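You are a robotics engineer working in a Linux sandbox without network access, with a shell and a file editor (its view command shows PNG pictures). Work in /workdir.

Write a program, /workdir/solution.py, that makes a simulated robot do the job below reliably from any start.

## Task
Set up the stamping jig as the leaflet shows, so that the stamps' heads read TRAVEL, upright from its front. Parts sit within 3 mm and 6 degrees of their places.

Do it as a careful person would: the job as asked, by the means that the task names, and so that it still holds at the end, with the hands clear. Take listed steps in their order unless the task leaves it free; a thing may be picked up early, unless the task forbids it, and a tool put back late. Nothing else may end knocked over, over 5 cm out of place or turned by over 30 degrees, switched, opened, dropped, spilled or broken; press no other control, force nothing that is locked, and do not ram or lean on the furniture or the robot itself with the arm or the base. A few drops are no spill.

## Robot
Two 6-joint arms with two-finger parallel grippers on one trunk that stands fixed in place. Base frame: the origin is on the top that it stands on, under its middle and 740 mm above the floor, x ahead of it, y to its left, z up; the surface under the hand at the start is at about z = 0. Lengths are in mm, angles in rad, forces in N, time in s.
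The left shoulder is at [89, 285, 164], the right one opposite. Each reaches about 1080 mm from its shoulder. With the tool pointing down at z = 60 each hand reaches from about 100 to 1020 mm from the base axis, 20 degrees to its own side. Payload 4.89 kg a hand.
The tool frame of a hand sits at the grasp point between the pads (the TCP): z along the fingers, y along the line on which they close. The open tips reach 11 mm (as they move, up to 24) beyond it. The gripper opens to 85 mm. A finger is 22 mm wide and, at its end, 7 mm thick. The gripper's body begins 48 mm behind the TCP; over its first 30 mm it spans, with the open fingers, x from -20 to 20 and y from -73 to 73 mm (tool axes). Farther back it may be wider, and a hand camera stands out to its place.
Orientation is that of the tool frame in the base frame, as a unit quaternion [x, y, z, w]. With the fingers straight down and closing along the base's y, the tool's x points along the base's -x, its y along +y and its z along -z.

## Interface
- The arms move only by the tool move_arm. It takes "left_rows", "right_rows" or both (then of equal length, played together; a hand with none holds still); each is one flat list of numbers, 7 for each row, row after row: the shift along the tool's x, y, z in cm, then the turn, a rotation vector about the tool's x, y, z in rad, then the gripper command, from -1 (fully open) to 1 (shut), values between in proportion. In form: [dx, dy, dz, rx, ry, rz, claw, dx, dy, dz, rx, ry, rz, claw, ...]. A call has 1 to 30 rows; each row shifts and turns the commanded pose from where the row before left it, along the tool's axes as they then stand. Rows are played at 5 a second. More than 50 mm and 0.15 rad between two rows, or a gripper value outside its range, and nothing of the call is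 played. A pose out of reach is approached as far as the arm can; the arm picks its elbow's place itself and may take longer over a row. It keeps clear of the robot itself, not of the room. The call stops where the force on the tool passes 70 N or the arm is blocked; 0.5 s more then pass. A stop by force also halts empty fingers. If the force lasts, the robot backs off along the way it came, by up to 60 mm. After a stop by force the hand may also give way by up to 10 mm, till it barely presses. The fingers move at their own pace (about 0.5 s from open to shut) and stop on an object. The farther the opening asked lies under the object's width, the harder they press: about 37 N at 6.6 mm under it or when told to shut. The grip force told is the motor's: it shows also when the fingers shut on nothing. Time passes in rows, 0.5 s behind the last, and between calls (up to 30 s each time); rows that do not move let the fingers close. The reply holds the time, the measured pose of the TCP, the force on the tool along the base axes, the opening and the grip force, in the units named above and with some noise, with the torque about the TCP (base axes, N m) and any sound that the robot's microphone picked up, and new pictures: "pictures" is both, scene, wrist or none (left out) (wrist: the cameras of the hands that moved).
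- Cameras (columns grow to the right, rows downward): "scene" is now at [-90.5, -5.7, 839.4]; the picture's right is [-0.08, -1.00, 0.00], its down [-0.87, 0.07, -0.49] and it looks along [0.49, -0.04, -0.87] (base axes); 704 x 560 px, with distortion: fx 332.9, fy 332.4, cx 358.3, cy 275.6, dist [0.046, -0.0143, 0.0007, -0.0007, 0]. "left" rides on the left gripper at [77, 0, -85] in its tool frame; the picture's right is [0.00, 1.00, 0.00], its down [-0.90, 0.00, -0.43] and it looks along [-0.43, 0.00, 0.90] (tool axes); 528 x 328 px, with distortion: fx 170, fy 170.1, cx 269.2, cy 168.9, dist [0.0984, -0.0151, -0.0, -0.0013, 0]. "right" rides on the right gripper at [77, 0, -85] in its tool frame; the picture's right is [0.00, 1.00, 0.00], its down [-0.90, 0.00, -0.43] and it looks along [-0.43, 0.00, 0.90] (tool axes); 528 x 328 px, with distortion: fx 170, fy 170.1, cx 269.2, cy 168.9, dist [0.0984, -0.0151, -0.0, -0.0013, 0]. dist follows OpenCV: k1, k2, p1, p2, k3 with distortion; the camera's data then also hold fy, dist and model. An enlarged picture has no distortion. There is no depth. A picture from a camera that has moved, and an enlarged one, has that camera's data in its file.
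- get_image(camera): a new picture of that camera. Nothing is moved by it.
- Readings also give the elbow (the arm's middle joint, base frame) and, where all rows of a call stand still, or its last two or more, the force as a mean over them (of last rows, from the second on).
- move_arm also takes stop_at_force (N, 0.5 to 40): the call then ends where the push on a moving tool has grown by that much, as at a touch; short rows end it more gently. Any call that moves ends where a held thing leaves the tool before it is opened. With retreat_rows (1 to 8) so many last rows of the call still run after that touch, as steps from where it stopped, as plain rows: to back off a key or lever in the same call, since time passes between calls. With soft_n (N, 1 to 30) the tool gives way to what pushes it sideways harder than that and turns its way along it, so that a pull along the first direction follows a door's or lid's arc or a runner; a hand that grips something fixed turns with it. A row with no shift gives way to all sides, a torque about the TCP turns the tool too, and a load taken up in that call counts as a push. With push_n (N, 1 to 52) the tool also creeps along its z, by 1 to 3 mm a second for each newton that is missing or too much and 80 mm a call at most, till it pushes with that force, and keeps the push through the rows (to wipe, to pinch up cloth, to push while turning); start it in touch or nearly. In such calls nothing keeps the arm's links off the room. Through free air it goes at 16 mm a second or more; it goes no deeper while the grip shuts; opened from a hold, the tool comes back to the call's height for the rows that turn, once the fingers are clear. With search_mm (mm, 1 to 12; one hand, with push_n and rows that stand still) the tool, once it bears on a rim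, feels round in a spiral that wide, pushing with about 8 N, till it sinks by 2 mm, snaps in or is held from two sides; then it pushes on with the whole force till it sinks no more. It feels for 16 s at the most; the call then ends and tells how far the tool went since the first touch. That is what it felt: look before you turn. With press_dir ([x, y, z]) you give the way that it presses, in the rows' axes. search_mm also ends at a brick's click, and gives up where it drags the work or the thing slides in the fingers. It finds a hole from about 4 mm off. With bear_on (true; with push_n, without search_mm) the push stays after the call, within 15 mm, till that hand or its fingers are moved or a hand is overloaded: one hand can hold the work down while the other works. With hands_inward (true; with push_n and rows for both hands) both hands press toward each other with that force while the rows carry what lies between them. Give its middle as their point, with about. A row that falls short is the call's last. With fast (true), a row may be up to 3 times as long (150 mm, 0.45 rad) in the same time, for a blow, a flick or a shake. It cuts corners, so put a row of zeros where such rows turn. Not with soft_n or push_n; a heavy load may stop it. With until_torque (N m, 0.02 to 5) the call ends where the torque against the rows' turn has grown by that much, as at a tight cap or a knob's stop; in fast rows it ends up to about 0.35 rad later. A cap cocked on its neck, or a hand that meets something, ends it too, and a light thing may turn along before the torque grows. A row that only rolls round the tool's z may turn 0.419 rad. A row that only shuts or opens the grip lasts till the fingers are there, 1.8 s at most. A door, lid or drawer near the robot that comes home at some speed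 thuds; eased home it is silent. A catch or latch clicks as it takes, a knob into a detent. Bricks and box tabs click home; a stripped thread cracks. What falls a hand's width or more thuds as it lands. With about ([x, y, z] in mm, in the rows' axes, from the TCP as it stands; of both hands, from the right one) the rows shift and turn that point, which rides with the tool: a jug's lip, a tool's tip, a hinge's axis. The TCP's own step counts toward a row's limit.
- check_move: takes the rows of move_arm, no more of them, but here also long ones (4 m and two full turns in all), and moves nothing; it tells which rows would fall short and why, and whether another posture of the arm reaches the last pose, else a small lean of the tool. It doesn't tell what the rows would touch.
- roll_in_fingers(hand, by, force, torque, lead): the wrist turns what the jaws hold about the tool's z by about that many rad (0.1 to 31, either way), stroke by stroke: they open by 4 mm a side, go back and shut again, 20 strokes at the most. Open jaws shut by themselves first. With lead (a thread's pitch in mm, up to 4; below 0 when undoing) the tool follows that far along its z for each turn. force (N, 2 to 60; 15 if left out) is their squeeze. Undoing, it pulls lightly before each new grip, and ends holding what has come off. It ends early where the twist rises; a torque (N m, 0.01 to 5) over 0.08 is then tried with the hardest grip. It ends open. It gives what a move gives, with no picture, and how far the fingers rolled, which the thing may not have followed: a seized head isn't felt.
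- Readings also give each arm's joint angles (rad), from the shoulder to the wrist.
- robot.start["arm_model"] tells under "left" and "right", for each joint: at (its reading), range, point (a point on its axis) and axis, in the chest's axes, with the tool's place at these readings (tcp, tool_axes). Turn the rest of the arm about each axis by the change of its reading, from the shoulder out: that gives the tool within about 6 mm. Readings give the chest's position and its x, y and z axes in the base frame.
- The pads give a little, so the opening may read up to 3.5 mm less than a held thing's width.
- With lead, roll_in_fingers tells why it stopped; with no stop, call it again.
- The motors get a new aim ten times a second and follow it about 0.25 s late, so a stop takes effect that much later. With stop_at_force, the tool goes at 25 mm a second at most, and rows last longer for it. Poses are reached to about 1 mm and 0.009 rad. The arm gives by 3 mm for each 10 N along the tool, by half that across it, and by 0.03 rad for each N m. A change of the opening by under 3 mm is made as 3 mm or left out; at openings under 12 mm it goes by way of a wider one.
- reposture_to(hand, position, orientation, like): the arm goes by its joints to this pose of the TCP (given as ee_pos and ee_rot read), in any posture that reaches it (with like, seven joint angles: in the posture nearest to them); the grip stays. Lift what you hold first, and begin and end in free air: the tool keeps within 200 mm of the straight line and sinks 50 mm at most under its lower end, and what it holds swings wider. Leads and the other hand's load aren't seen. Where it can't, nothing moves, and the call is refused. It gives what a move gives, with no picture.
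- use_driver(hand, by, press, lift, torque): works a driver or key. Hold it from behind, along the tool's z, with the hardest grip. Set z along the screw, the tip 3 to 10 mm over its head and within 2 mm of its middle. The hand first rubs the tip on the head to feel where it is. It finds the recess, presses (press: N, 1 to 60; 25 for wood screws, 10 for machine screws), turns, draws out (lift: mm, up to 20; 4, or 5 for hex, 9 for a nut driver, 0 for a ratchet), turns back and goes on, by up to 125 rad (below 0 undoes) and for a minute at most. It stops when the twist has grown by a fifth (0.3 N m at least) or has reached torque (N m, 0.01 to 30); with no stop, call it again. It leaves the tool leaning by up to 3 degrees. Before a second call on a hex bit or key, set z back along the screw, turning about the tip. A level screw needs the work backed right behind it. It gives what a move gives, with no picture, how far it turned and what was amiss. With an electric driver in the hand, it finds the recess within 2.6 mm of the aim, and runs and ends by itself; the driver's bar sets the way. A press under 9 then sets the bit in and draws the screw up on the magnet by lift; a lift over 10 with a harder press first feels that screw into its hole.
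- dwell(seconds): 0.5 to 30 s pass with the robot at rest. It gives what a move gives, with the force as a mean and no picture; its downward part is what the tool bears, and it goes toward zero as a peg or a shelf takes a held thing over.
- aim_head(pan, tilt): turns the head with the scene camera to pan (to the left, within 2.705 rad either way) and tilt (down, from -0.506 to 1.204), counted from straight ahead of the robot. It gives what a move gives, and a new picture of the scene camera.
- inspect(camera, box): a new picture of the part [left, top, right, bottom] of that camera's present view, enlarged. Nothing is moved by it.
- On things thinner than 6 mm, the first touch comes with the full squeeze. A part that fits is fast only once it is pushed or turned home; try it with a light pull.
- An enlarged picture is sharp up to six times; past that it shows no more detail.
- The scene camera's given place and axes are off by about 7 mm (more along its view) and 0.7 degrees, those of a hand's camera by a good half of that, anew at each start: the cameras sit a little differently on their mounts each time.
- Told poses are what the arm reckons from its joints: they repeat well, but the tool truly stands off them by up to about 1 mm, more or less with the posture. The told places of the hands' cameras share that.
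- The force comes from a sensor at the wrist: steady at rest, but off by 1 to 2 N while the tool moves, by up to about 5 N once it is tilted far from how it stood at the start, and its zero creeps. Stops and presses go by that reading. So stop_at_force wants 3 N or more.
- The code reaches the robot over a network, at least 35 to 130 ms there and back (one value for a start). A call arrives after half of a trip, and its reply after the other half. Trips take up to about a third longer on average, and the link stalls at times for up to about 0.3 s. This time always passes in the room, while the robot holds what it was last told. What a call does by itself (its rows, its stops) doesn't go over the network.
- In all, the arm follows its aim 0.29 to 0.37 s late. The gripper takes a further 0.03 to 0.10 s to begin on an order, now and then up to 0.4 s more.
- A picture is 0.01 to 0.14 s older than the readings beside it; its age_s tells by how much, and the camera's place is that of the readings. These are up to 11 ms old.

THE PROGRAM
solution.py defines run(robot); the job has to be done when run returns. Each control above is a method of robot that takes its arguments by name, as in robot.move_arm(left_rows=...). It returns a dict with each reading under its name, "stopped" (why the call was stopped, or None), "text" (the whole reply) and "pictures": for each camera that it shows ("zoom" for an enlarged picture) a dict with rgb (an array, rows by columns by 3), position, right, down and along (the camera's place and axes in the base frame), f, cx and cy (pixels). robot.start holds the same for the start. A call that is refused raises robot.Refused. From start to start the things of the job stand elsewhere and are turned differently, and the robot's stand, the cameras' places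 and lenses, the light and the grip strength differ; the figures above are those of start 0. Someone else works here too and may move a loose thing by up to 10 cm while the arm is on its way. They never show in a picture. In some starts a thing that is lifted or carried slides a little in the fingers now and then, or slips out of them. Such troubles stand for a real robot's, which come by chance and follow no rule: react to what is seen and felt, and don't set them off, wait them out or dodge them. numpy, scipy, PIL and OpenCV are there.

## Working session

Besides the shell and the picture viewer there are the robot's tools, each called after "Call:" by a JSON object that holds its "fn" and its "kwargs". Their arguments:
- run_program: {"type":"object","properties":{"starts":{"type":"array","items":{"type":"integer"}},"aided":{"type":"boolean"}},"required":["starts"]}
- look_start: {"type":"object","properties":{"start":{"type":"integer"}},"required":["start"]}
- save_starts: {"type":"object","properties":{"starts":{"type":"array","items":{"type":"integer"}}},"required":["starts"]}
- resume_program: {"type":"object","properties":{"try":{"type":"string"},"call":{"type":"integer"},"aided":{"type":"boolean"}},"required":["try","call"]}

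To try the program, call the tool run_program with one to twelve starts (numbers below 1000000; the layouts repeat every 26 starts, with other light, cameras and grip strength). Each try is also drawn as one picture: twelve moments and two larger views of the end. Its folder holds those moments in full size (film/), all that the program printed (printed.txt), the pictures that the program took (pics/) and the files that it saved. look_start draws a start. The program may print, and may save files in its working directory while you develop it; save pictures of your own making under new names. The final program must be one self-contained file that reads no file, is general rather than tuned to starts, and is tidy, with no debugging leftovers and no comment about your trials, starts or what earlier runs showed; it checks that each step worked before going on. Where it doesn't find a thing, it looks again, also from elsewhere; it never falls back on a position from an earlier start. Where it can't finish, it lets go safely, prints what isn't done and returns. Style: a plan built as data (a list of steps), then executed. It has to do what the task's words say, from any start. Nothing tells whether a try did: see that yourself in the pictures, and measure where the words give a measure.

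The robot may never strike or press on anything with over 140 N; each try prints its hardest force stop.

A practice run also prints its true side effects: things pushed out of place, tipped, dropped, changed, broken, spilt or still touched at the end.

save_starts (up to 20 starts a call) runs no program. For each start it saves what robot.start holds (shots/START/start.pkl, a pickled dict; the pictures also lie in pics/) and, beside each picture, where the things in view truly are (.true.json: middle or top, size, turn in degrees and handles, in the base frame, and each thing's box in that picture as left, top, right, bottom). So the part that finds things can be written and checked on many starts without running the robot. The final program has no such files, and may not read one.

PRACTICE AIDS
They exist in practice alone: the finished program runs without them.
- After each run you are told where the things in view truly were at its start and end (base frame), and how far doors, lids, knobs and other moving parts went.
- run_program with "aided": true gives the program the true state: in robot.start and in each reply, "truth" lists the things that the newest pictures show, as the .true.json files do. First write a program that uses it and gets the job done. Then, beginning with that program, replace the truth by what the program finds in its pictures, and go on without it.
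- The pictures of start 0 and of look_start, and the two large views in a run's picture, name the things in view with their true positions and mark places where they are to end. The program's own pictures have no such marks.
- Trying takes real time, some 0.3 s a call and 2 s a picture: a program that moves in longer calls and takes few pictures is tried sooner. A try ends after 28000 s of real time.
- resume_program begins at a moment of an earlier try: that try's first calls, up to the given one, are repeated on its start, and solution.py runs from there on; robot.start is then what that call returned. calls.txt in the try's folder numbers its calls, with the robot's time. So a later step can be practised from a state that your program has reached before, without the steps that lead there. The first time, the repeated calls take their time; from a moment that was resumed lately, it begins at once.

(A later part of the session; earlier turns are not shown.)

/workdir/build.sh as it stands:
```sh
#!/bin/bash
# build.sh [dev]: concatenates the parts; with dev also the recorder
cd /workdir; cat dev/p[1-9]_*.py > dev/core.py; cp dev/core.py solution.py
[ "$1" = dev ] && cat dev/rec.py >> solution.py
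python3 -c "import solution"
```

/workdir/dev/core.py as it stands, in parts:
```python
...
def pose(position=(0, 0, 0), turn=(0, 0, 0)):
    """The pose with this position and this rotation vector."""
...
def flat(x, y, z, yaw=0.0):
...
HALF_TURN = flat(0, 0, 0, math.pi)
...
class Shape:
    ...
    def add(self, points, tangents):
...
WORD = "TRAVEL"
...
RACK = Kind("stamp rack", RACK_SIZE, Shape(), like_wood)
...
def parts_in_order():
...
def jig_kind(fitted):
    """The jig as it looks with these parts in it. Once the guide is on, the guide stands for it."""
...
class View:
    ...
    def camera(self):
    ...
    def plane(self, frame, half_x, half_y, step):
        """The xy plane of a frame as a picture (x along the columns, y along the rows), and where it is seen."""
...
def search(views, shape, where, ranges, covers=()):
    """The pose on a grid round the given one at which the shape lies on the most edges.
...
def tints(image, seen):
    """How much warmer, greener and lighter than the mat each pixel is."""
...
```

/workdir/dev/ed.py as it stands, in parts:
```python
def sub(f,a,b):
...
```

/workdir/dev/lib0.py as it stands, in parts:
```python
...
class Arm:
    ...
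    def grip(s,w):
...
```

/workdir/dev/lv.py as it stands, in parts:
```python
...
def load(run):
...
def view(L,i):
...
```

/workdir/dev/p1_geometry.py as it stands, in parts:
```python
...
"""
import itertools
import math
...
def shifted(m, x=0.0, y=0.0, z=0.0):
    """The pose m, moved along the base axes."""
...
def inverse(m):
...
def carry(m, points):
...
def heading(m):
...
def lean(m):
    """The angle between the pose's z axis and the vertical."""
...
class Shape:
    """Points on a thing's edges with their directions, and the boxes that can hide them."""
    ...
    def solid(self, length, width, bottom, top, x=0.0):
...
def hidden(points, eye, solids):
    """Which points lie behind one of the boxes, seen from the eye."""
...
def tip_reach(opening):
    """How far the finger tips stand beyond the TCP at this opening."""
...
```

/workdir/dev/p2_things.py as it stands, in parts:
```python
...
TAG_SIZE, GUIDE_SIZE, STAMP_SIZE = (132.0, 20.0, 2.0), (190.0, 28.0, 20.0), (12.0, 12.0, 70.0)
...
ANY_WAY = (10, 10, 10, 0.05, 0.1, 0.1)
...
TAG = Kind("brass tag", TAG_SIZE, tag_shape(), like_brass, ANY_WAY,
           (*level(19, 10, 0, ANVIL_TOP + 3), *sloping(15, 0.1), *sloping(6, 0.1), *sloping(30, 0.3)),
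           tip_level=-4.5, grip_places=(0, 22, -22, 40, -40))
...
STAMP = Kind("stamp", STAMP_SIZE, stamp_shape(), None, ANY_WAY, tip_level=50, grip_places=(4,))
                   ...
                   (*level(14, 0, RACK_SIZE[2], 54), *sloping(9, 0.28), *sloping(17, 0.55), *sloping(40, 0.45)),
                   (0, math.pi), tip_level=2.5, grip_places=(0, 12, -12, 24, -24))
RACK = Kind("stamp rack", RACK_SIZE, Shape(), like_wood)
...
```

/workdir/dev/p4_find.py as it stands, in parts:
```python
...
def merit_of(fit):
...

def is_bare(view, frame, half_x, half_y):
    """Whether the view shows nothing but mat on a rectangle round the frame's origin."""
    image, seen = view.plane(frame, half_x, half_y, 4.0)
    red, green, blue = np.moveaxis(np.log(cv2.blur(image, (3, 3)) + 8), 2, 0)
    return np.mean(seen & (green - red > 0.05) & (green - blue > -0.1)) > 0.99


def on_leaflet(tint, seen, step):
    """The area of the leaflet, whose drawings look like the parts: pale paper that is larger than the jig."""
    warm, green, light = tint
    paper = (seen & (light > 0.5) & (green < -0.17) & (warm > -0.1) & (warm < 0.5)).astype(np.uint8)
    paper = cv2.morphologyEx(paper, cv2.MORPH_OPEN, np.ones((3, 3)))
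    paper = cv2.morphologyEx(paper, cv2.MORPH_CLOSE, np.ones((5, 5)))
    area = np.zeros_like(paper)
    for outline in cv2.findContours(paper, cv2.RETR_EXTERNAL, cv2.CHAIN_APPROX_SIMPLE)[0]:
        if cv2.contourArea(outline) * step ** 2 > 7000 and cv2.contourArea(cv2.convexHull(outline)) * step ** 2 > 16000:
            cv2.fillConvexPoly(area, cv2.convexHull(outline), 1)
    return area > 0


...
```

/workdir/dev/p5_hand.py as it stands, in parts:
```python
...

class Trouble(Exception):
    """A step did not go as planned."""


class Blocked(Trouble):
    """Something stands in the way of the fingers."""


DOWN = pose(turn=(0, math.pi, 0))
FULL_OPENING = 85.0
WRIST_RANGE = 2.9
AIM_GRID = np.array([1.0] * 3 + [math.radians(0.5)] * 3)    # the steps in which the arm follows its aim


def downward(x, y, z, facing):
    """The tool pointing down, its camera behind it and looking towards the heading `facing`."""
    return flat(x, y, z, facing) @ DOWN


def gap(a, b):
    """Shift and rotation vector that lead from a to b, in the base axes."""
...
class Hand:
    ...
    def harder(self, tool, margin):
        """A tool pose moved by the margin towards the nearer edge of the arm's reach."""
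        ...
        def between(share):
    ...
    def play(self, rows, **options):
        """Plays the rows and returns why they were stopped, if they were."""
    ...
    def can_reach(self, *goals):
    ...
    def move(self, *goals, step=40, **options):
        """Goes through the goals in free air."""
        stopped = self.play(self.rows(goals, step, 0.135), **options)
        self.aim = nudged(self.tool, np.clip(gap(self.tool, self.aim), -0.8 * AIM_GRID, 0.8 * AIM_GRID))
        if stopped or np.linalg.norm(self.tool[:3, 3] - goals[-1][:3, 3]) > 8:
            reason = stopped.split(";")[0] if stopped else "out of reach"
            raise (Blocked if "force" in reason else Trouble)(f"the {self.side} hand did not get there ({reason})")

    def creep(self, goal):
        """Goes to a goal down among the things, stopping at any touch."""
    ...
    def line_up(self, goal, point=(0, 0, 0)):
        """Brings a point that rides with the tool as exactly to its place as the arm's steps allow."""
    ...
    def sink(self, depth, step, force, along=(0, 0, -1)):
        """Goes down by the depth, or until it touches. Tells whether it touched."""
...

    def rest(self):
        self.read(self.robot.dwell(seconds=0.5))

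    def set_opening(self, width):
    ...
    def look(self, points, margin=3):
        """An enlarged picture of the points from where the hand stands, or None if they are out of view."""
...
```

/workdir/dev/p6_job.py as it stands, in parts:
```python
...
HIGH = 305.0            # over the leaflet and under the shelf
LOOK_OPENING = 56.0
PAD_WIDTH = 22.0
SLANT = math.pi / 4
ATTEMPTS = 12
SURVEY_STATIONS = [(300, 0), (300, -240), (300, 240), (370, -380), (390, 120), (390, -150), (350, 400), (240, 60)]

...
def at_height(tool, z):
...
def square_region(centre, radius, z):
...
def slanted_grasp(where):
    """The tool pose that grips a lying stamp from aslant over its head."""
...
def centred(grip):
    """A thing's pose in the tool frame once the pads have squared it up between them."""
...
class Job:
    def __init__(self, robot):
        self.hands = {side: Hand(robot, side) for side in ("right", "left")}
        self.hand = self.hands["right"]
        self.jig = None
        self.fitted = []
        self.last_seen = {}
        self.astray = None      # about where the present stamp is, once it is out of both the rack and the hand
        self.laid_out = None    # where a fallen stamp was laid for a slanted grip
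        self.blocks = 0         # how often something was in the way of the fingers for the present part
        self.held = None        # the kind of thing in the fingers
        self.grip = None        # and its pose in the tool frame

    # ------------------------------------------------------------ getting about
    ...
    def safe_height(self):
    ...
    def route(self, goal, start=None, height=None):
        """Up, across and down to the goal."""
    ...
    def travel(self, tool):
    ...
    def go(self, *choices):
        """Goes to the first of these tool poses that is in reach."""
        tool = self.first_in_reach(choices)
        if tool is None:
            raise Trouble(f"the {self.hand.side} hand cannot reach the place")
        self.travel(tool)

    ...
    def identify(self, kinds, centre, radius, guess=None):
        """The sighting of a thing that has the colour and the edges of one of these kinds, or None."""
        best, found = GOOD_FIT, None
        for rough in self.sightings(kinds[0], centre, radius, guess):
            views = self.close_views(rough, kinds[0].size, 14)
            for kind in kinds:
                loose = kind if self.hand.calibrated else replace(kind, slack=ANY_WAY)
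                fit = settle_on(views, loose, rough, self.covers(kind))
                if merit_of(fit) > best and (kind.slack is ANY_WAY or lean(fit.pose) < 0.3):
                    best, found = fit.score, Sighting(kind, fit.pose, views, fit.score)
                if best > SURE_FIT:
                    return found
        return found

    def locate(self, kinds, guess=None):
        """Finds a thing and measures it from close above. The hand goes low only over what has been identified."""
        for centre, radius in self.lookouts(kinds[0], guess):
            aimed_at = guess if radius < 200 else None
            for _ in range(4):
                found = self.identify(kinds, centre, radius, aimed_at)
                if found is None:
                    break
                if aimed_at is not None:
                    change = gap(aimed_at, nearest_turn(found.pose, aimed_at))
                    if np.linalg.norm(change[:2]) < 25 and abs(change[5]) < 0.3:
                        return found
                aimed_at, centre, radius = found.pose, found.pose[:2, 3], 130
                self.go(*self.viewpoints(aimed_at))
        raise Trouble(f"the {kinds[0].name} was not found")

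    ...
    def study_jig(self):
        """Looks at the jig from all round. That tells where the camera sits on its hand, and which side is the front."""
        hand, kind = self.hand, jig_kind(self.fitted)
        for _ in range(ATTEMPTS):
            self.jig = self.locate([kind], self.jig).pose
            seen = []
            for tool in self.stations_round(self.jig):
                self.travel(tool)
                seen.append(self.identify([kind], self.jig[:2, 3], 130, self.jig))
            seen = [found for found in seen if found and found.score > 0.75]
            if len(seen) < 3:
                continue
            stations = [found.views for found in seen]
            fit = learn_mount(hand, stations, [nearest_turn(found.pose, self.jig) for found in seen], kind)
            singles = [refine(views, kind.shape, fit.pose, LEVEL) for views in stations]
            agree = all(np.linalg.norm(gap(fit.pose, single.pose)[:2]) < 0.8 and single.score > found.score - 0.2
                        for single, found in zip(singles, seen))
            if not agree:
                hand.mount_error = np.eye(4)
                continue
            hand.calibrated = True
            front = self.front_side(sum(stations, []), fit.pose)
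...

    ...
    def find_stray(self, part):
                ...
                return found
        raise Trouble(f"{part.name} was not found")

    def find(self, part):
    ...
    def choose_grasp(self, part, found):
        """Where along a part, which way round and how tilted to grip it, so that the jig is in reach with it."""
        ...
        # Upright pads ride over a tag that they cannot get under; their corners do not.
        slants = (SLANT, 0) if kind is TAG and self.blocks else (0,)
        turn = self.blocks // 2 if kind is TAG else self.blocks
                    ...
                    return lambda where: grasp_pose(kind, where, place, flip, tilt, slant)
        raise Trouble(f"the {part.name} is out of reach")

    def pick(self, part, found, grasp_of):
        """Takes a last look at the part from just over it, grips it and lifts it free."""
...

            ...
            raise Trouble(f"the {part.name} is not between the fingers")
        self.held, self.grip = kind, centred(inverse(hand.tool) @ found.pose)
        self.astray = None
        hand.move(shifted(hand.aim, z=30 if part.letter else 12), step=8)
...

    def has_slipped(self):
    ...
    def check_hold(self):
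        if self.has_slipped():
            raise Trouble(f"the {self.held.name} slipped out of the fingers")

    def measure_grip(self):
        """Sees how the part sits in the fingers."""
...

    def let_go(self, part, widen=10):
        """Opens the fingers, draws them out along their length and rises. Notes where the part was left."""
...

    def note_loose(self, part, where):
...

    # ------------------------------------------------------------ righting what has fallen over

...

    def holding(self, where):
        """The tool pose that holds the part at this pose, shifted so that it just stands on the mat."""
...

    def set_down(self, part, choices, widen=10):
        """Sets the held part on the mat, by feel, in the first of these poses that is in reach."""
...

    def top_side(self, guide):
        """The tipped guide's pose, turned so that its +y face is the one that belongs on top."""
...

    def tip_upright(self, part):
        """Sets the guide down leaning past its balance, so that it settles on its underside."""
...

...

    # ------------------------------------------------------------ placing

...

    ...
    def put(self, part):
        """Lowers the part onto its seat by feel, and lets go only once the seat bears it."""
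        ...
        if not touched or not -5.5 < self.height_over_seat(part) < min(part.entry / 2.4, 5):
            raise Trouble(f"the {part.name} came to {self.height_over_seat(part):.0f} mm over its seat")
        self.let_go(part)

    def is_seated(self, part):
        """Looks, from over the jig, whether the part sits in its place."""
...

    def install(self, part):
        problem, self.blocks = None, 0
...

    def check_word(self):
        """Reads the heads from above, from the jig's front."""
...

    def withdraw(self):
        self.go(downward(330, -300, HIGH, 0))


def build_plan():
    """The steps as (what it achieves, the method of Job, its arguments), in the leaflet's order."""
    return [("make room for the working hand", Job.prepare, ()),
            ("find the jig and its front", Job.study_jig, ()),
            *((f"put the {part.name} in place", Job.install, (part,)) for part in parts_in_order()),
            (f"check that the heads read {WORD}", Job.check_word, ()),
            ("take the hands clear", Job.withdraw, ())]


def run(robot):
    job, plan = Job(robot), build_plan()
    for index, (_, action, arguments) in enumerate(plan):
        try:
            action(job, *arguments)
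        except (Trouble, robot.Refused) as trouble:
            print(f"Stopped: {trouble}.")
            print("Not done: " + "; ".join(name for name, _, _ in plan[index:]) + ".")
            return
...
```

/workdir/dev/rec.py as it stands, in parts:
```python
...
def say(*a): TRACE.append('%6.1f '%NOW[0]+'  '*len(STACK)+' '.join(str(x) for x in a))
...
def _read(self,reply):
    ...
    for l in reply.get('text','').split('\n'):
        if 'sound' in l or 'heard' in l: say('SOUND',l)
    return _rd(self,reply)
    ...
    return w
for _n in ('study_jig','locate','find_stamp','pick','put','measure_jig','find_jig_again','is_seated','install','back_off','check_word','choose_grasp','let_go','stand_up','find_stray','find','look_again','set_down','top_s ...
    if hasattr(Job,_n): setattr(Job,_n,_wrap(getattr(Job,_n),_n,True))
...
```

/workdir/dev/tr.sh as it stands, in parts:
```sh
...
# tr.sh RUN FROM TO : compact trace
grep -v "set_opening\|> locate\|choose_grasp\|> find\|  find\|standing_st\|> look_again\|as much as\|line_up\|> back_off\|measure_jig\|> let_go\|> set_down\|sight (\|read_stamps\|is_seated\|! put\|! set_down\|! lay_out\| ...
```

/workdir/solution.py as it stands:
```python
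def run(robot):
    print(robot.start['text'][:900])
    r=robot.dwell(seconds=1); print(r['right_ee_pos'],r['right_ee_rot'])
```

Call:
{"fn": "resume_program", "kwargs": {"try": "027_start20", "call": 976}}

```text
start 20: the program ran to its end; ended at 1110 s after 1 calls; force stops 0; side effects: none; picture: runs/030_start20/film.png
truly, at the start (base frame, mm): stamping jig middle [291.0, 60.0, 31.0], turned 142.0 degrees; long brass tag middle [284.0, -199.0, 20.0], turned -84.0 degrees; stamp guide middle [358.0, -192.0, 20.0], turned -84.0 degrees; letter e stamp middle [280.0, 307.0, 39.0], turned -90.0 degrees; letter a stamp middle [280.0, 231.0, 39.0], turned 0.0 degrees; letter l stamp middle [340.0, 307.0, 39.0], turned -90.0 degrees; letter r stamp middle [340.0, 269.0, 39.0], turned -180.0 degrees; letter v stamp middle [340.0, 231.0, 39.0], turned -90.0 degrees; letter t stamp middle [340.0, 193.0, 39.0], turned -90.0 degrees; copper wire spool middle [625.0, 625.0, 24.0], turned 90.0 degrees; stamping jig leaflet middle [541.0, 85.0, 133.0], turned -83.0 degrees; brass wire spool middle [610.0, 710.0, 24.0], turned 90.0 degrees; jig parts board middle [322.0, -196.0, 10.0], turned -84.0 degrees; letter k stamp middle [280.0, 269.0, 39.0], turned -90.0 degrees; stamp rack middle [310.0, 250.0, 14.0], turned -90.0 degrees
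truly, at the end (base frame, mm): stamping jig middle [291.0, 60.0, 31.0], turned 142.0 degrees; stamp guide middle [291.0, 60.0, 44.0], turned -38.0 degrees; letter e stamp middle [280.0, 307.0, 39.0], turned -90.0 degrees; letter a stamp middle [279.0, 231.0, 39.0], turned 0.0 degrees; letter l stamp middle [340.0, 307.0, 39.0], turned -90.0 degrees; letter r stamp middle [339.0, 269.0, 39.0], turned 180.0 degrees; letter v stamp middle [339.0, 231.0, 39.0], turned -90.0 degrees; letter t stamp middle [273.0, 287.0, 34.0], turned 142.0 degrees; jig parts board middle [322.0, -196.0, 10.0], turned -84.0 degrees; letter f stamp middle [279.0, 193.0, 39.0], turned -90.0 degrees; letter k stamp middle [280.0, 269.0, 39.0], turned -90.0 degrees; stamping jig leaflet middle [541.0, 85.0, 133.0], turned -83.0 degrees; stamp rack middle [309.0, 250.0, 14.0], turned -90.0 degrees
time_s: 1108.8
left_ee_pos: [-424.7, 700.6, 305.4]
left_ee_rot: [0.99, -0.142, 0.0, 0.002]
left_contact_force: [-0.1, -0.1, 0.4]
left_moment: [0.01, -0.01, -0.02]
left_grip_width: 56.4
left_gripper_force: 0.0
left_joint angles: [-2.857, 0.127, 0.0, 1.541, 1.669, 1.574, 0.0]
left_elbow: [9.8, 442.1, 585.9]
right_ee_pos: [204.1, -57.1, 233.8]
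right_ee_rot: [0.704, -0.689, 0.16, 0.069]
right_contact_force: [-0.3, 0.3, 0.6]
right_moment: [0.01, -0.06, 0.04]
right_grip_width: 0.0
right_gripper_force: 26.9
right_joint angles: [1.021, -0.099, 0.0, 1.941, 1.63, 1.852, -0.543]
right_elbow: [32.0, -452.0, 586.8]
right joints allow a turn about the tool's z of: [3.491, -2.443]
chest position: [-0.0, -0.1, 164.2]
chest axes: [[1.0, 0.0, 0.0], [0.0, 1.0, 0.0], [0.0, 0.0, 1.0]]
[204.1, -57.0, 233.8] [0.704, -0.689, 0.16, 0.068]
```

```bash
cd /workdir && for r in 025_start2 026_start13; do echo $r; grep -B4 "did not get there (out of reach)" runs/$r/trace.txt | grep -v "refine\|settle\|! install" | sed 's/  */ /g' | cut -c1-140 | head -14; done; ls runs/027_start20/film | head -20
```

```text
025_start2
 236.6 > choose_grasp (brass tag, brass tag20.0[210.4 31.4 -1.1 | 87.0 0.4 -0.9](v60, v61))
 236.6 choose_grasp -> 
 236.6 > pick (brass tag, brass tag20.0[210.4 31.4 -1.1 | 87.0 0.4 -0.9](v60, v61), )
 242.2 set_opening (31.04) -> None 30.8
 245.1 ! pick the right hand did not get there (out of reach)
--
 252.7 > choose_grasp (brass tag, brass tag20.0[210.5 31.2 -1.3 | 87.1 0.3 -1.0](v63, v64))
 252.7 choose_grasp -> 
 252.7 > pick (brass tag, brass tag20.0[210.5 31.2 -1.3 | 87.1 0.3 -1.0](v63, v64), )
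 258.3 set_opening (31.04) -> None 30.8
 261.2 ! pick the right hand did not get there (out of reach)
--
 268.8 > choose_grasp (brass tag, brass tag20.0[210.4 31.1 -1.4 | 87.0 0.5 -0.9](v66, v67))
 268.8 choose_grasp -> 
026_start13
 319.7 locate -> stamp12.0[130.3 157.8 -3.4 | 86.8 20.5 -0.4](v110) 
 319.7 > pick (stamp R, stamp12.0[130.3 157.8 -3.4 | 86.8 20.5 -0.4](v110), )
 325.9 set_opening (23.14) -> None 23.2
 330.5 ! pick the right hand did not get there (out of reach)
--
 401.1 locate -> stamp12.0[130.6 156.1 -4.0 | 89.4 4.4 0.2](v126) 
 401.1 > pick (stamp R, stamp12.0[130.6 156.1 -4.0 | 89.4 4.4 0.2](v126), )
 410.8 set_opening (23.05) -> None 23.2
 414.9 ! pick the right hand did not get there (out of reach)
--
 548.6 locate -> stamp12.0[130.8 157.1 -2.5 | 88.8 9.4 0.0](v155) 
 548.6 > pick (stamp R, stamp12.0[130.8 157.1 -2.5 | 88.8 9.4 0.0](v155), )
 557.5 set_opening (23.00) -> None 23.2
 561.7 ! pick the right hand did not get there (out of reach)
00_0s.png
01_51s.png
02_120s.png
03_193s.png
04_298s.png
05_464s.png
06_712s.png
07_878s.png
08_1084s.png
09_1334s.png
10_1825s.png
11_2100s.png
```

```bash
cd /workdir/dev && cat > t24.py <<'EOF'
from t20 import *
import re,glob,collections
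def share(views,kind,where):
    l,w,h=kind.size; out=[]
    for v in views:
        image,seen=v.plane(where@S.flat(0,0,h),l/2+40,w/2+40,2.0)
        m=kind.colour(*S.tints(image,seen)); c=(slice(21,-21),)*2
        out.append(m[c][seen[c]])
    out=np.concatenate(out); return out.mean() if len(out) else -1
K={'brass tag20.0':S.TAG,'stamp guide28.0':S.GUIDE,'stamp guide20.0':S.TIPPED_GUIDE,'stamp12.0':S.LYING_STAMP,'jig68.0':S.jig_kind([]),'jig28.0':S.jig_kind(S.parts_in_order())}
R=collections.defaultdict(list)
for d in sorted(glob.glob('../runs/02[67]_*')):
    run=d.split('/')[-1]; L=load(run)
    for line in open(d+'/trace.txt'):
        m=re.search(r'(?:locate|find_stray)\s+-> (.*?)\[(.*?)\]\((.*?)\)',line)
        if not m or not m[3]: continue
        n=[float(x) for x in m[2].replace('|','').split()]
        p=S.pose(n[:3],Rotation.from_euler('ZYX',n[3:],degrees=True).as_rotvec())
        V=[view(L,int(i[1:])) for i in m[3].split(', ')]
        if m[1]=='stamp12.0' and any('standing' in v.label for v in V): continue
        R[m[1]].append((round(float(share(V[:2],K[m[1]],p)),2),run[2:].replace('_start','/')))
for k,v in R.items(): v.sort(); print(k,len(v),v[:7],'median',v[len(v)//2][0],'max',v[-1][0])
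EOF
python3 t24.py
```

```text
jig68.0 18 [(0.72, '6/21'), (0.74, '6/21'), (0.94, '6/19'), (0.94, '6/24'), (0.94, '7/24'), (0.97, '6/14'), (0.99, '6/15')] median 0.99 max 1.0
brass tag20.0 17 [(0.99, '6/18'), (0.99, '6/19'), (1.0, '6/12'), (1.0, '6/13'), (1.0, '6/14'), (1.0, '6/15'), (1.0, '6/16')] median 1.0 max 1.0
stamp guide28.0 16 [(0.86, '6/20'), (0.86, '6/24'), (0.86, '7/20'), (0.87, '6/18'), (0.87, '6/21'), (0.87, '7/13'), (0.87, '7/24')] median 0.88 max 0.95
jig28.0 14 [(0.56, '6/17'), (0.57, '6/15'), (0.58, '6/12'), (0.58, '6/16'), (0.58, '6/18'), (0.58, '6/21'), (0.6, '6/14')] median 0.6 max 0.83
stamp12.0 56 [(0.44, '7/24'), (0.59, '7/20'), (0.61, '7/20'), (0.61, '7/20'), (0.61, '7/20'), (0.61, '7/24'), (0.63, '7/20')] median 0.86 max 1.0
stamp guide20.0 10 [(0.0, '7/13'), (0.0, '7/13'), (0.0, '7/13'), (0.0, '7/13'), (0.0, '7/13'), (0.0, '7/13'), (0.0, '7/13')] median 0.0 max 0.0
```

```bash
cd /workdir && cp -r dev dev_old_027 2>/dev/null; cd dev && cat ed.py && cat > e30.py <<'EOF'
from ed import *
# --- finding
between('p4_find.py','def is_bare(','def on_leaflet(','''def has_colour(views, kind, where):
    """Whether a fair share of a thing's top, at this pose, has the colour that it should."""
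    length, width, height = kind.size
    matches, top = [], (slice(21, -21),) * 2
    for view in views:
        image, seen = view.plane(where @ flat(0, 0, height), length / 2 + 40, width / 2 + 40, 2.0)
        matches += list(kind.colour(*tints(image, seen))[top][seen[top]])
    return sum(matches) > 0.25 * len(matches)


class Clutter:
    """Where a view from high above shows something other than bare mat. One thing may be left out."""

    STEP = 4.0

    def __init__(self, view, size=None, where=None):
        image, seen = view.plane(flat(200, 0, 0), 300, 600, self.STEP)
        red, green, blue = np.moveaxis(np.log(cv2.blur(image, (3, 3)) + 8), 2, 0)
        rows, columns = np.nonzero(~(seen & (green - red > 0.05) & (green - blue > -0.1)))
        self.points = np.c_[columns, rows, 0 * rows] * self.STEP + (-100, -600, 0)
        if size:
            solids = Shape().solid(size[0] + 16, size[1] + 16, -30, size[2] + 3).solids
            eye = carry(inverse(where), view.camera[:3, 3])
            self.points = self.points[~hidden(carry(inverse(where), self.points), eye, solids)]

    def area(self, frame, half_x, half_y):
        """How much of it lies on a rectangle round the frame's origin."""
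        return self.STEP ** 2 * (np.abs(carry(inverse(frame), self.points)[:, :2]) < (half_x, half_y)).all(1).sum()

    def leaves_room(self, frame, half_width, margin=0):
        """Whether the mat is bare round the frame's origin, and along its +x for the tool to lean over."""
        return self.area(frame @ flat(35, 0, 0), 80 + margin, half_width + margin) < 150


''')
# --- hands
between('p5_hand.py','class Trouble(','DOWN = pose','''class Trouble(Exception):
    """A step did not go as planned. Its weight tells how much of the patience with a part it uses up."""
    weight = 2


class Slipped(Trouble):
    """A thing has left the fingers."""
    weight = 1


class Blocked(Trouble):
    """Something stands in the way of the hand."""


class Lost(Trouble):
    """A thing was looked for everywhere and not found."""
    weight = 12


''')
sub('p5_hand.py','''        if stopped or np.linalg.norm(self.tool[:3, 3] - goals[-1][:3, 3]) > 8:
            reason = stopped.split(";")[0] if stopped else "out of reach"
            raise (Blocked if "force" in reason else Trouble)(f"the {self.side} hand did not get there ({reason})")
''','''        if stopped and "left the tool" in stopped:
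            raise Slipped("the part slipped out of the fingers")
        if stopped or np.linalg.norm(self.tool[:3, 3] - goals[-1][:3, 3]) > 8:
            raise Blocked(f"the {self.side} hand did not get there ({(stopped or 'out of reach').split(';')[0]})")
''')
sub('p5_hand.py','''    def rest(self):''','''    def wipe(self, shift):
        """From a touch, presses down lightly and goes sideways, until it meets something."""
        self.play(self.rows([shifted(self.aim, z=-2.5)], 2, 0.1))
        self.play(self.rows([shifted(self.aim, *shift)], 5, 0.1), stop_at_force=12)

    def rest(self):''')
sub('p2_things.py','tip_level=2.5, grip_places=(0, 12','tip_level=1, grip_places=(0, 12')
# --- job
f='p6_job.py'
sub(f,'ATTEMPTS = 12\n','PATIENCE = 36           # with one part, in weights of trouble\n')
sub(f,'''        for _ in range(ATTEMPTS):
            self.jig = self.locate''','''        for _ in range(6):
            self.jig = self.locate''')
between(f,'        self.laid_out = None    #','        self.grip = None','''        self.blocks = 0         # how often something was in the way of the hand for the present part
        self.part = None        # the part that was gripped last
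        self.held = None        # its kind, while it is in the fingers
''')
sub(f,'raise Trouble(f"the {self.hand.side} hand cannot reach the place")','raise Blocked(f"the {self.hand.side} hand cannot reach the place")')
sub(f,'''                if merit_of(fit) > best and (kind.slack is ANY_WAY or lean(fit.pose) < 0.3):
''','''                likely = kind.slack is ANY_WAY or lean(fit.pose) < 0.3
                if merit_of(fit) > best and likely and has_colour(views, kind, fit.pose):
''')
sub(f,'raise Trouble(f"the {kinds[0].name} was not found")','raise Lost(f"the {kinds[0].name} was not found")')
sub(f,'raise Trouble(f"{part.name} was not found")','raise Lost(f"the {part.name} was not found")')
sub(f,'slants = (SLANT, 0) if kind is TAG and self.blocks else (0,)','slants = (SLANT, 0) if kind is TAG and (self.blocks or found.pose[2, 3] < 4) else (0,)')
sub(f,'raise Trouble(f"the {part.name} is out of reach")','raise Blocked(f"the {part.name} is out of reach")')
sub(f,'''        self.held, self.grip = kind, centred(inverse(hand.tool) @ found.pose)
''','''        self.part, self.held, self.grip = part, kind, centred(inverse(hand.tool) @ found.pose)
''')
sub(f,'raise Trouble(f"the {self.held.name} slipped out of the fingers")','raise Slipped(f"the {self.part.name} slipped out of the fingers")')
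sub(f,'def let_go(self, part, widen=10):','def let_go(self, widen=10):')
sub(f,'''        self.held = None
        self.note_loose(part, where)
''','''        self.held = None
        self.note_loose(self.part, where)
''')
between(f,'    # ------------------------------------------------------------ righting','    def holding(','''    # ------------------------------------------------------------ freeing and righting what has fallen

    def overlook(self, found=None, spot=(200, 0)):
        """The clutter on the bench, but for the thing found, as seen from high over a spot."""
        spots = [(np.clip(spot[0] + 10, 200, 360), spot[1]), (300, spot[1] / 2)]
        self.go(*(downward(x, y, 280, facing) for x, y in spots for facing in (0, 0.6, -0.6)))
        view = self.hand.look(square_region(self.hand.tool[:2, 3], 300, 0))
        return Clutter(view, found.kind.size, found.pose) if found else Clutter(view)

    def clear_places(self, clutter, half_width):
        """Frames with room round them. Each time that the hand is blocked, others come first."""
        spots = itertools.product((130, 160, 100, 190, 70), (160, 220, 100, -140, -200, 280, 40, -80, -20))
        frames = [flat(x, y, 0, math.radians(degrees)) for x, y in spots for degrees in (90, 270, 135, 225, 180)]
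        frames = [frame for frame in frames if clutter.leaves_room(frame, half_width, margin=8)]
        first = 3 * self.blocks % max(len(frames), 1)
        return frames[first:] + frames[:first]

    def ways_out(self, found):
        """Tool poses on a thing's top, each with a shift that draws the thing towards bare mat, the best first."""
        length, width, height = found.kind.size
        frame = flat(*found.pose[:2, 3], 0, heading(found.pose))
        clutter = self.overlook(found, frame[:2, 3])

        def hindrance(shift):
            on_the_way = sum(clutter.area(frame @ flat(*(share * shift)), length / 2, width / 2) for share in (0.3, 0.6, 1))
            return on_the_way + 3 * clutter.area(frame @ flat(*shift), 30, width / 2 + 28) + 4 * np.linalg.norm(shift)

        angles = np.radians(np.arange(10, 360, 20))
        shifts = [np.array([far * math.cos(angle), far * math.sin(angle), 0]) for far in (35, 70) for angle in angles]
        along = np.roll(found.kind.grip_places, 1 - self.blocks // 2)[0]
        for shift in sorted(shifts, key=hindrance)[:12]:
            side = np.sign(shift[1])
            top = carry(found.pose, (along, side * (width / 2 + 2), height)) + (0, 0, tip_reach(0))
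            for facing in (-side, side):
                yield downward(*top, heading(frame) + facing * math.pi / 2), frame[:3, :3] @ shift

    def drag_clear(self, part, found):
        """Presses the shut finger tips on a part's top and draws it away from what stands beside it."""
        hand = self.hand
        for tool, shift in self.ways_out(found):
            if hand.can_reach(*self.route(hand.harder(tool, 5)), hand.harder(shifted(tool, *shift), 10)):
                self.travel(at_height(tool, self.safe_height()))
                hand.set_opening(0)
                hand.creep(shifted(tool, z=8))
                if hand.sink(14, 1.5, 4):
                    hand.wipe(shift)
                    self.note_loose(part, shifted(found.pose, *shift))
                return self.back_off()

    def make_room(self, part):
        """Frees a part that the fingers don't get round. A tag on its board is freed by laying the guide aside."""
        found = self.find(part)
        if part.kind is TAG and self.blocks == 2 and self.part is None:
            self.take_upright(parts_in_order()[1])
            self.lay_aside()
        elif found.kind is not STAMP:
            self.drag_clear(part, found)

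''')
between(f,'    def set_down(','    def top_side(','''    def set_down(self, choices, widen=10):
        """Sets the held part on the mat, by feel, in the first of these poses that is in reach."""
        hand = self.hand
        for where in choices:
            if hand.can_reach(*self.route(hand.harder(self.holding(where), 10))):
                break
        else:
            raise Blocked(f"there is no clear place in reach for the {self.part.name}")
        self.travel(shifted(self.holding(where), z=30))
        if lean(where) > 0.5:
            self.measure_grip()
        hand.line_up(shifted(self.holding(where), z=20))
        if not hand.sink(30, 1.5, 4):
            raise Trouble(f"the {self.part.name} did not touch the mat")
        self.check_hold()
        self.let_go(widen)

    def lay_aside(self):
        frames = self.clear_places(self.overlook(), max(self.held.size[0] / 2, 40))
        self.set_down(frame @ flat(0, 0, 0, math.pi / 2) for frame in frames)

''')
between(f,'    def tip_upright(','    # ------------------------------------------------------------ placing','''    def tip_upright(self, part, found):
        """Sets a tipped guide down leaning past its balance, so that it settles on its underside."""
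        found.pose = self.top_side(found.pose)
        frames = self.clear_places(self.overlook(found), 97)
        self.pick(part, found, self.choose_grasp(part, found))
        leaning = flat(0, 0, 0, math.pi / 2) @ pose(turn=(0.82, 0, 0))
        self.set_down((frame @ leaning for frame in frames), widen=6)

    def can_stand_up(self, where, margin):
        """Whether the hand reaches a stamp that lies there from aslant, and also once it has been turned upright."""
        grasp = slanted_grasp(where)
        tools = grasp, shifted(where @ STANDING, z=STAMP_SIZE[2] / 2) @ inverse(where) @ grasp
        return all(self.hand.can_reach(*self.route(self.hand.harder(tool, margin))) for tool in tools)

    def stand_up(self, part, found):
        """Turns a lying stamp upright in a slanted grip. Where there is no room for that, it lays it elsewhere."""
        clutter, frame = self.overlook(found), flat(*found.pose[:2, 3], 0, heading(found.pose))
        on_mat = found.pose[2, 3] < 5 and lean(found.pose) < 0.15
        if on_mat and clutter.leaves_room(frame, 40) and self.can_stand_up(frame, 10):
            self.pick(part, found, slanted_grasp)
            self.set_down([frame @ STANDING])
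        else:
            self.pick(part, found, self.choose_grasp(part, found))
            self.set_down(frame for frame in self.clear_places(clutter, 40) if self.can_stand_up(frame, 25))

    def take_upright(self, part):
        """Picks the part up, first setting it on its feet if it has fallen over."""
        for _ in range(5):
            found = self.find(part)
            if found.kind is part.kind:
                return self.pick(part, found, self.choose_grasp(part, found))
            (self.stand_up if part.letter else self.tip_upright)(part, found)
        raise Trouble(f"the {part.name} does not stay upright")

''')
sub(f,'SLANT = math.pi / 4\n','SLANT = math.pi / 4\nSTANDING = flat(0, 0, 0, math.pi) @ pose(turn=(0, -math.pi / 2, 0))     # a lying stamp, stood up\n')
sub(f,'''mm over its seat")
        self.let_go(part)''','''mm over its seat")
        self.let_go()''')
between(f,'    def install(','    def check_word(','''    def attempt(self, part):
        if self.held not in (None, part.kind):
            self.lay_aside()
        if self.held is None:
            self.take_upright(part)
        self.put(part)
        if not self.is_seated(part):
            raise Trouble(f"the {part.name} does not sit in its place")

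    def install(self, part):
        """Puts a part in its place, trying again after each mishap."""
        patience, self.blocks, hemmed_in = PATIENCE, 0, False
        while part not in self.fitted:
            try:
                if hemmed_in:
                    self.make_room(part)
                self.attempt(part)
                self.last_seen[part.name], self.astray = self.jig @ part.seat, None
                self.fitted.append(part)
            except Trouble as trouble:
                patience -= trouble.weight
                if patience <= 0:
                    raise
                print(f"Trying again: {trouble}.")
                self.back_off()
                self.blocks += isinstance(trouble, Blocked)
                hemmed_in = isinstance(trouble, Blocked) and self.held is None and self.blocks % 2 == 0

    def back_off(self):
        """Rises clear, and notes where the part fell if it did."""
        hand = self.hand
        for _ in range(3):
            hand.rest()
            if self.has_slipped():
                self.note_loose(self.part, hand.tool @ self.grip)
                self.held = None
            elif self.held is None and hand.claw > 0.99 and hand.opening > 3:
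                hand.set_opening(hand.opening + 6)
            with contextlib.suppress(Slipped):
                hand.move(at_height(hand.aim, max(hand.aim[2, 3], self.safe_height())), step=12)
                break
        if self.held is None:
            hand.set_opening(LOOK_OPENING)

''')
between(f,'    def withdraw(','def build_plan','''    def withdraw(self):
        self.go(downward(330, -300, HIGH, 0))

    def give_up(self):
        """Sets down what is held, on bare mat or else right below, and takes the hand clear."""
        with contextlib.suppress(Trouble, self.hand.robot.Refused):
            self.back_off()
            if self.held is not None:
                self.lay_aside()
        with contextlib.suppress(Trouble, self.hand.robot.Refused):
            if self.held is not None:
                self.hand.sink(self.hand.tool[2, 3], 4, 5)
                self.let_go()
            self.withdraw()


''')
sub(f,'''            print(f"Stopped: {trouble}.")
''','''            job.give_up()
            print(f"Stopped: {trouble}.")
''')
sub('p1_geometry.py','import itertools','import contextlib\nimport itertools')
sub('rec.py',"'lay_out','lay_aside',","'drag_clear','make_room','lay_aside',")
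sub('rec.py',"if 'sound' in l or 'heard' in l:","if 'sound' in l or 'heard' in l or 'short' in l or 'reach' in l:")
EOF
python3 e30.py && cd .. && ./build.sh && python3 -m pyflakes solution.py; head -30 dev/p1_geometry.py; awk 'length>125' solution.py | wc -l
```

```text
def sub(f,a,b):
    f='/workdir/dev/'+f
    s=open(f).read(); assert s.count(a)==1,(f,a,s.count(a)); open(f,'w').write(s.replace(a,b))
def between(f,a,b,new):
    f='/workdir/dev/'+f
    s=open(f).read(); i=s.index(a); j=s.index(b,i); open(f,'w').write(s[:i]+new+s[j:])
"""Sets up the stamping jig: tag on the anvil, guide on the posts, stamps reading TRAVEL.

Every part is found with a hand camera and measured by fitting the edges of its known
shape. Lengths are in mm, angles in rad, poses are 4 x 4 matrices in the base frame.
"""
import contextlib
import itertools
import math
from dataclasses import dataclass, replace

import cv2
import numpy as np
from scipy.optimize import least_squares
from scipy.spatial.transform import Rotation


# ---------------------------------------------------------------- poses

def pose(position=(0, 0, 0), turn=(0, 0, 0)):
    """The pose with this position and this rotation vector."""
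    m = np.eye(4)
    m[:3, :3] = Rotation.from_rotvec(np.array(turn, float)).as_matrix()
    m[:3, 3] = position
    return m


def flat(x, y, z, yaw=0.0):
    return pose((x, y, z), (0, 0, yaw))
0
python3.13: No module named pyflakes
```

```bash
cd /workdir/dev && cat > e31.py <<'EOF'
from ed import *
f='p6_job.py'
sub(f,'''            elif self.held is None and hand.claw > 0.99 and hand.opening > 3:''','''            if self.held is None and hand.claw > 0.99 and hand.opening > 3:''')
sub(f,'(along, side * (width / 2 + 2), height)','(along, side * 8, height)')
sub(f,'''        if lean(where) > 0.5:
            self.measure_grip()
        hand.line_up(shifted(self.holding(where), z=20))
        if not hand.sink(30, 1.5, 4):
''','''        if lean(where) > 0.5:
            self.measure_grip()
            hand.line_up(shifted(self.holding(where), z=15))
        if not hand.sink(40, 1.5, 4):
''')
EOF
python3 e31.py; cat > exp6.py <<'EOF'

# practice only: leaves each chosen part right beside an obstacle once
_put=Job.put; _done=set()
def _truth(job,part): say('EXP truth',[(t['name'],t['centre'],t['yaw'],t.get('tilt')) for t in job.hand.robot.get_image(camera='right').get('truth',[]) if ('stamp' in t['name'] and t['name'][7:9]==part.letter.lower()+' ') or (not part.letter and part.name in t['name'])])
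def _drop_at(job,part,places):
    for where in places:
        for w in (where,where@HALF_TURN):
            tool=w@inverse(job.grip)
            if job.hand.can_reach(*job.route(tool)):
                job.travel(tool); job.hand.set_opening(job.hand.opening+5); job.hand.rest(); job.hand.move(shifted(job.hand.aim,z=40)); job.hand.set_opening(0)
                _truth(job,part); job.check_hold()
def _put2(job,part):
    if part.name in _done or not _WHICH(part): return _put(job,part)
    _done.add(part.name)
    near=-1 if (job.jig@flat(0,-50,0))[0,3]<job.jig[0,3] else 1
    if not part.letter:
        _drop_at(job,part,[job.jig@flat(8,s*(34+part.kind.size[1]/2+2),24) for s in (near,-near)])
    frame=job.clear_places(job.overlook(),40)[0]
    job.set_down([frame@flat(0,0,0,math.pi/2)@pose(turn=(0.3,0,0))])
    found=job.find(part)
    if found.kind is STAMP: return job.attempt(part)
    job.pick(part,found,job.choose_grasp(part,found))
    rack=job.last_seen[RACK.name]; k=WORD.index(part.letter)%3
    _drop_at(job,part,[[job.jig@flat(5,near*42,22)],[rack@flat(0,s*63,34) for s in sorted((1,-1),key=lambda s:(rack@flat(0,s*63,0))[0,3])],[job.jig@flat(0,near*26,60)]][k])
Job.put=_put2
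EOF
cd .. && ./build.sh dev && cat dev/exp6.py >> solution.py && echo '_WHICH=lambda p: p.letter in "TRA"
_pio=parts_in_order; parts_in_order=lambda: _pio()[:5]' >> solution.py && python3 -c "import solution"
```

```text
(no output)
```

Call:
{"fn": "run_program", "kwargs": {"starts": [1,7], "aided": true}}

```text
start 1: the program ran to its end; ended at 1603 s after 1385 calls; force stops 0; side effects: none; picture: runs/031_start1/film.png
truly, at the start (base frame, mm): stamping jig middle [375.0, 110.0, 31.0], turned -35.0 degrees; long brass tag middle [325.0, -175.0, 20.0], turned -89.0 degrees; stamp guide middle [419.0, -241.0, 20.0], turned -108.0 degrees; letter e stamp middle [330.0, 357.0, 39.0], turned -90.0 degrees; letter a stamp middle [330.0, 281.0, 39.0], turned 0.0 degrees; letter l stamp middle [390.0, 357.0, 39.0], turned -90.0 degrees; letter r stamp middle [390.0, 319.0, 39.0], turned -180.0 degrees; letter v stamp middle [390.0, 281.0, 39.0], turned -90.0 degrees; letter t stamp middle [390.0, 243.0, 39.0], turned -90.0 degrees; stamping jig leaflet middle [591.0, 121.0, 133.0], turned -89.0 degrees; duster middle [318.0, 599.0, 23.0], its own corners [[354.0, 623.0, 1.0], [297.0, 682.0, 1.0], [340.0, 688.0, 28.0], [269.0, 519.0, 1.0]], 18% lying open; letter k stamp middle [330.0, 319.0, 39.0], turned -90.0 degrees; jig parts board middle [363.0, -174.0, 10.0], turned -89.0 degrees; stamp rack middle [360.0, 300.0, 14.0], turned -90.0 degrees; letter f stamp middle [330.0, 243.0, 39.0], turned -90.0 degrees; copper wire spool middle [675.0, 675.0, 24.0], turned 90.0 degrees
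truly, at the end (base frame, mm): stamping jig middle [375.0, 110.0, 31.0], turned -35.0 degrees; long brass tag middle [375.0, 109.0, 26.0], turned 145.0 degrees; stamp guide middle [374.0, 110.0, 44.0], turned 145.0 degrees; letter e stamp middle [330.0, 357.0, 39.0], turned -90.0 degrees; letter a stamp middle [330.0, 281.0, 39.0], turned 0.0 degrees; letter l stamp middle [390.0, 357.0, 39.0], turned -90.0 degrees; letter r stamp middle [297.0, 298.0, 6.0], turned 180.0 degrees; letter v stamp middle [390.0, 281.0, 39.0], turned -90.0 degrees; letter t stamp middle [339.0, 134.0, 62.0], turned -35.0 degrees; jig parts board middle [363.0, -174.0, 10.0], turned -89.0 degrees; stamping block middle [650.0, -420.0, 15.0], turned -82.0 degrees
the part slipped out of the fingers.
Trying again: the stamp R slipped out of the fingers.
Trying again: the stamp R is no longer where it was seen.
Trying again: the right hand did not get there (stopped in row 21 (right hand): the force on the tool changed by as much as was asked).
Trying again: the right hand did not get there (stopped in row 21 (right hand): the force on the tool changed by as much as was asked).
Trying again: the right hand did not get there (stopped in row 21 (right hand): the force on the tool changed by as much as was asked).
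Trying again: the right hand did not get there (stopped in row 21 (right hand): the force on the tool changed by as much as was asked).
Trying again: the right hand did not get there (stopped in row 21 (right hand): the force on the tool changed by as much as was asked).
Trying again: the right hand did not get there (stopped in row 22 (right hand): the force on the tool changed by as much as was asked).
Trying again: the right hand did not get there (stopped in row 21 (right hand): the force on the tool changed by as much as was asked).
Trying again: the right hand did not get there (stopped in row 21 (right hand): the force on the tool changed by as much as was asked).
Trying again: the right hand did not get there (stopped in row 22 (right hand): the force on the tool changed by as much as was asked).
Trying again: the right hand did not get there (stopped in row 21 (right hand): the force on the tool changed by as much as was asked).
Trying again: the right hand did not get there (stopped in row 24 (right hand): the force on the tool changed by as much as was asked).
Trying again: the right hand did not get there (stopped in row 21 (right hand): the force on the tool changed by as much as was asked).
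Trying again: the right hand did not get there (stopped in row 20 (right hand): the force on the tool changed by as much as was asked).
Trying again: the right hand did not get there (stopped in row 22 (right hand): the force on the tool changed by as much as was asked).
Trying again: the right hand did not get there (stopped in row 21 (right hand): the force on the tool changed by as much as was asked).
Trying again: the fingers did not get down round the stamp R.
Stopped: the right hand did not get there (stopped in row 21 (right hand): the force on the tool changed by as much as was asked).
Not done: put the stamp R in place; put the stamp A in place; check that the heads read TRAVEL; take the hands clear.

start 7: the program ran to its end; ended at 2276 s after 1976 calls; force stops 0; side effects: none; picture: runs/031_start7/film.png
truly, at the start (base frame, mm): stamping jig middle [310.0, 130.0, 31.0], turned -90.0 degrees; long brass tag middle [273.0, -116.0, 20.0], turned -90.0 degrees; stamp guide middle [347.0, -116.0, 20.0], turned -90.0 degrees; letter e stamp middle [280.0, 407.0, 39.0], turned -90.0 degrees; letter a stamp middle [280.0, 331.0, 39.0], turned 0.0 degrees; letter l stamp middle [340.0, 407.0, 39.0], turned -90.0 degrees; letter r stamp middle [340.0, 369.0, 39.0], turned -180.0 degrees; letter v stamp middle [340.0, 331.0, 39.0], turned -90.0 degrees; letter t stamp middle [340.0, 293.0, 39.0], turned -90.0 degrees; stamping jig leaflet middle [527.0, 84.0, 133.0], turned -96.0 degrees; letter k stamp middle [280.0, 369.0, 39.0], turned -90.0 degrees; stamp rack middle [310.0, 350.0, 14.0], turned -90.0 degrees; letter f stamp middle [280.0, 293.0, 39.0], turned -90.0 degrees; jig parts board middle [311.0, -116.0, 10.0], turned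 -90.0 degrees; duster middle [268.0, 649.0, 23.0], its own corners [[304.0, 673.0, 1.0], [247.0, 732.0, 1.0], [290.0, 738.0, 28.0], [219.0, 569.0, 1.0]], 18% lying open
truly, at the end (base frame, mm): stamping jig middle [310.0, 130.0, 31.0], turned -90.0 degrees; long brass tag middle [310.0, 131.0, 26.0], turned 90.0 degrees; stamp guide middle [310.0, 130.0, 44.0], turned 90.0 degrees; letter e stamp middle [280.0, 408.0, 39.0], turned -90.0 degrees; letter a stamp middle [310.0, 139.0, 62.0], turned -90.0 degrees; letter l stamp middle [340.0, 408.0, 39.0], turned -90.0 degrees; letter r stamp middle [310.0, 156.0, 62.0], turned -90.0 degrees; letter v stamp middle [340.0, 332.0, 39.0], turned -90.0 degrees; letter t stamp middle [310.0, 173.0, 62.0], turned -90.0 degrees; jig parts board middle [311.0, -116.0, 10.0], turned -90.0 degrees; stamping block middle [600.0, -370.0, 15.0], turned -82.0 degrees; rawhide mallet middle [507.0, -552.0, 19.0], turned -78.0 degrees
gain: the fingers did not get down round the brass tag.
Trying again: the fingers did not get down round the brass tag.
Trying again: the right hand did not get there (stopped in row 3 (right hand): the force on the tool changed by as much as was asked).
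Trying again: the right hand did not get there (stopped in row 2 (right hand): the force on the tool changed by as much as was asked).
Trying again: the fingers did not get down round the brass tag.
Trying again: the fingers did not get down round the brass tag.
Trying again: the fingers did not get down round the brass tag.
Trying again: the fingers did not get down round the brass tag.
Trying again: the part slipped out of the fingers.
Trying again: the right hand did not get there (stopped in row 2 (right hand): the force on the tool changed by as much as was asked).
Trying again: the right hand did not get there (stopped in row 18 (right hand): the force on the tool changed by as much as was asked).
Trying again: the right hand did not get there (stopped in row 17 (right hand): the force on the tool changed by as much as was asked).
Trying again: the stamp guide slipped out of the fingers.
Trying again: the fingers did not get down round the stamp guide.
Trying again: the fingers did not get down round the stamp guide.
Trying again: the stamp T slipped out of the fingers.
Trying again: the fingers did not get down round the stamp T.
Trying again: the fingers did not get down round the stamp T.
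solution.py:1703: UserWarning: Gimbal lock detected. Setting third angle to zero since it is not possible to uniquely determine all angles.
  if isinstance(v,(list,tuple)): return '('+', '.join(_f(x) for x in v)+')'
Trying again: the stamp R slipped out of the fingers.
Trying again: the fingers did not get down round the stamp R.
Trying again: the right hand did not get there (stopped in row 25 (right hand): the force on the tool changed by as much as was asked).
Trying again: the stamp A slipped out of the fingers.
Trying again: the right hand did not get there (stopped in row 21 (right hand): the force on the tool changed by as much as was asked).
Trying again: the right hand did not get there (stopped in row 20 (right hand): the force on the tool changed by as much as was asked).
Trying again: the fingers did not get down round the stamp A.
Trying again: the right hand did not get there (stopped in row 22 (right hand): the force on the tool changed by as much as was asked).
The jig is set up and reads TRAVEL.
```

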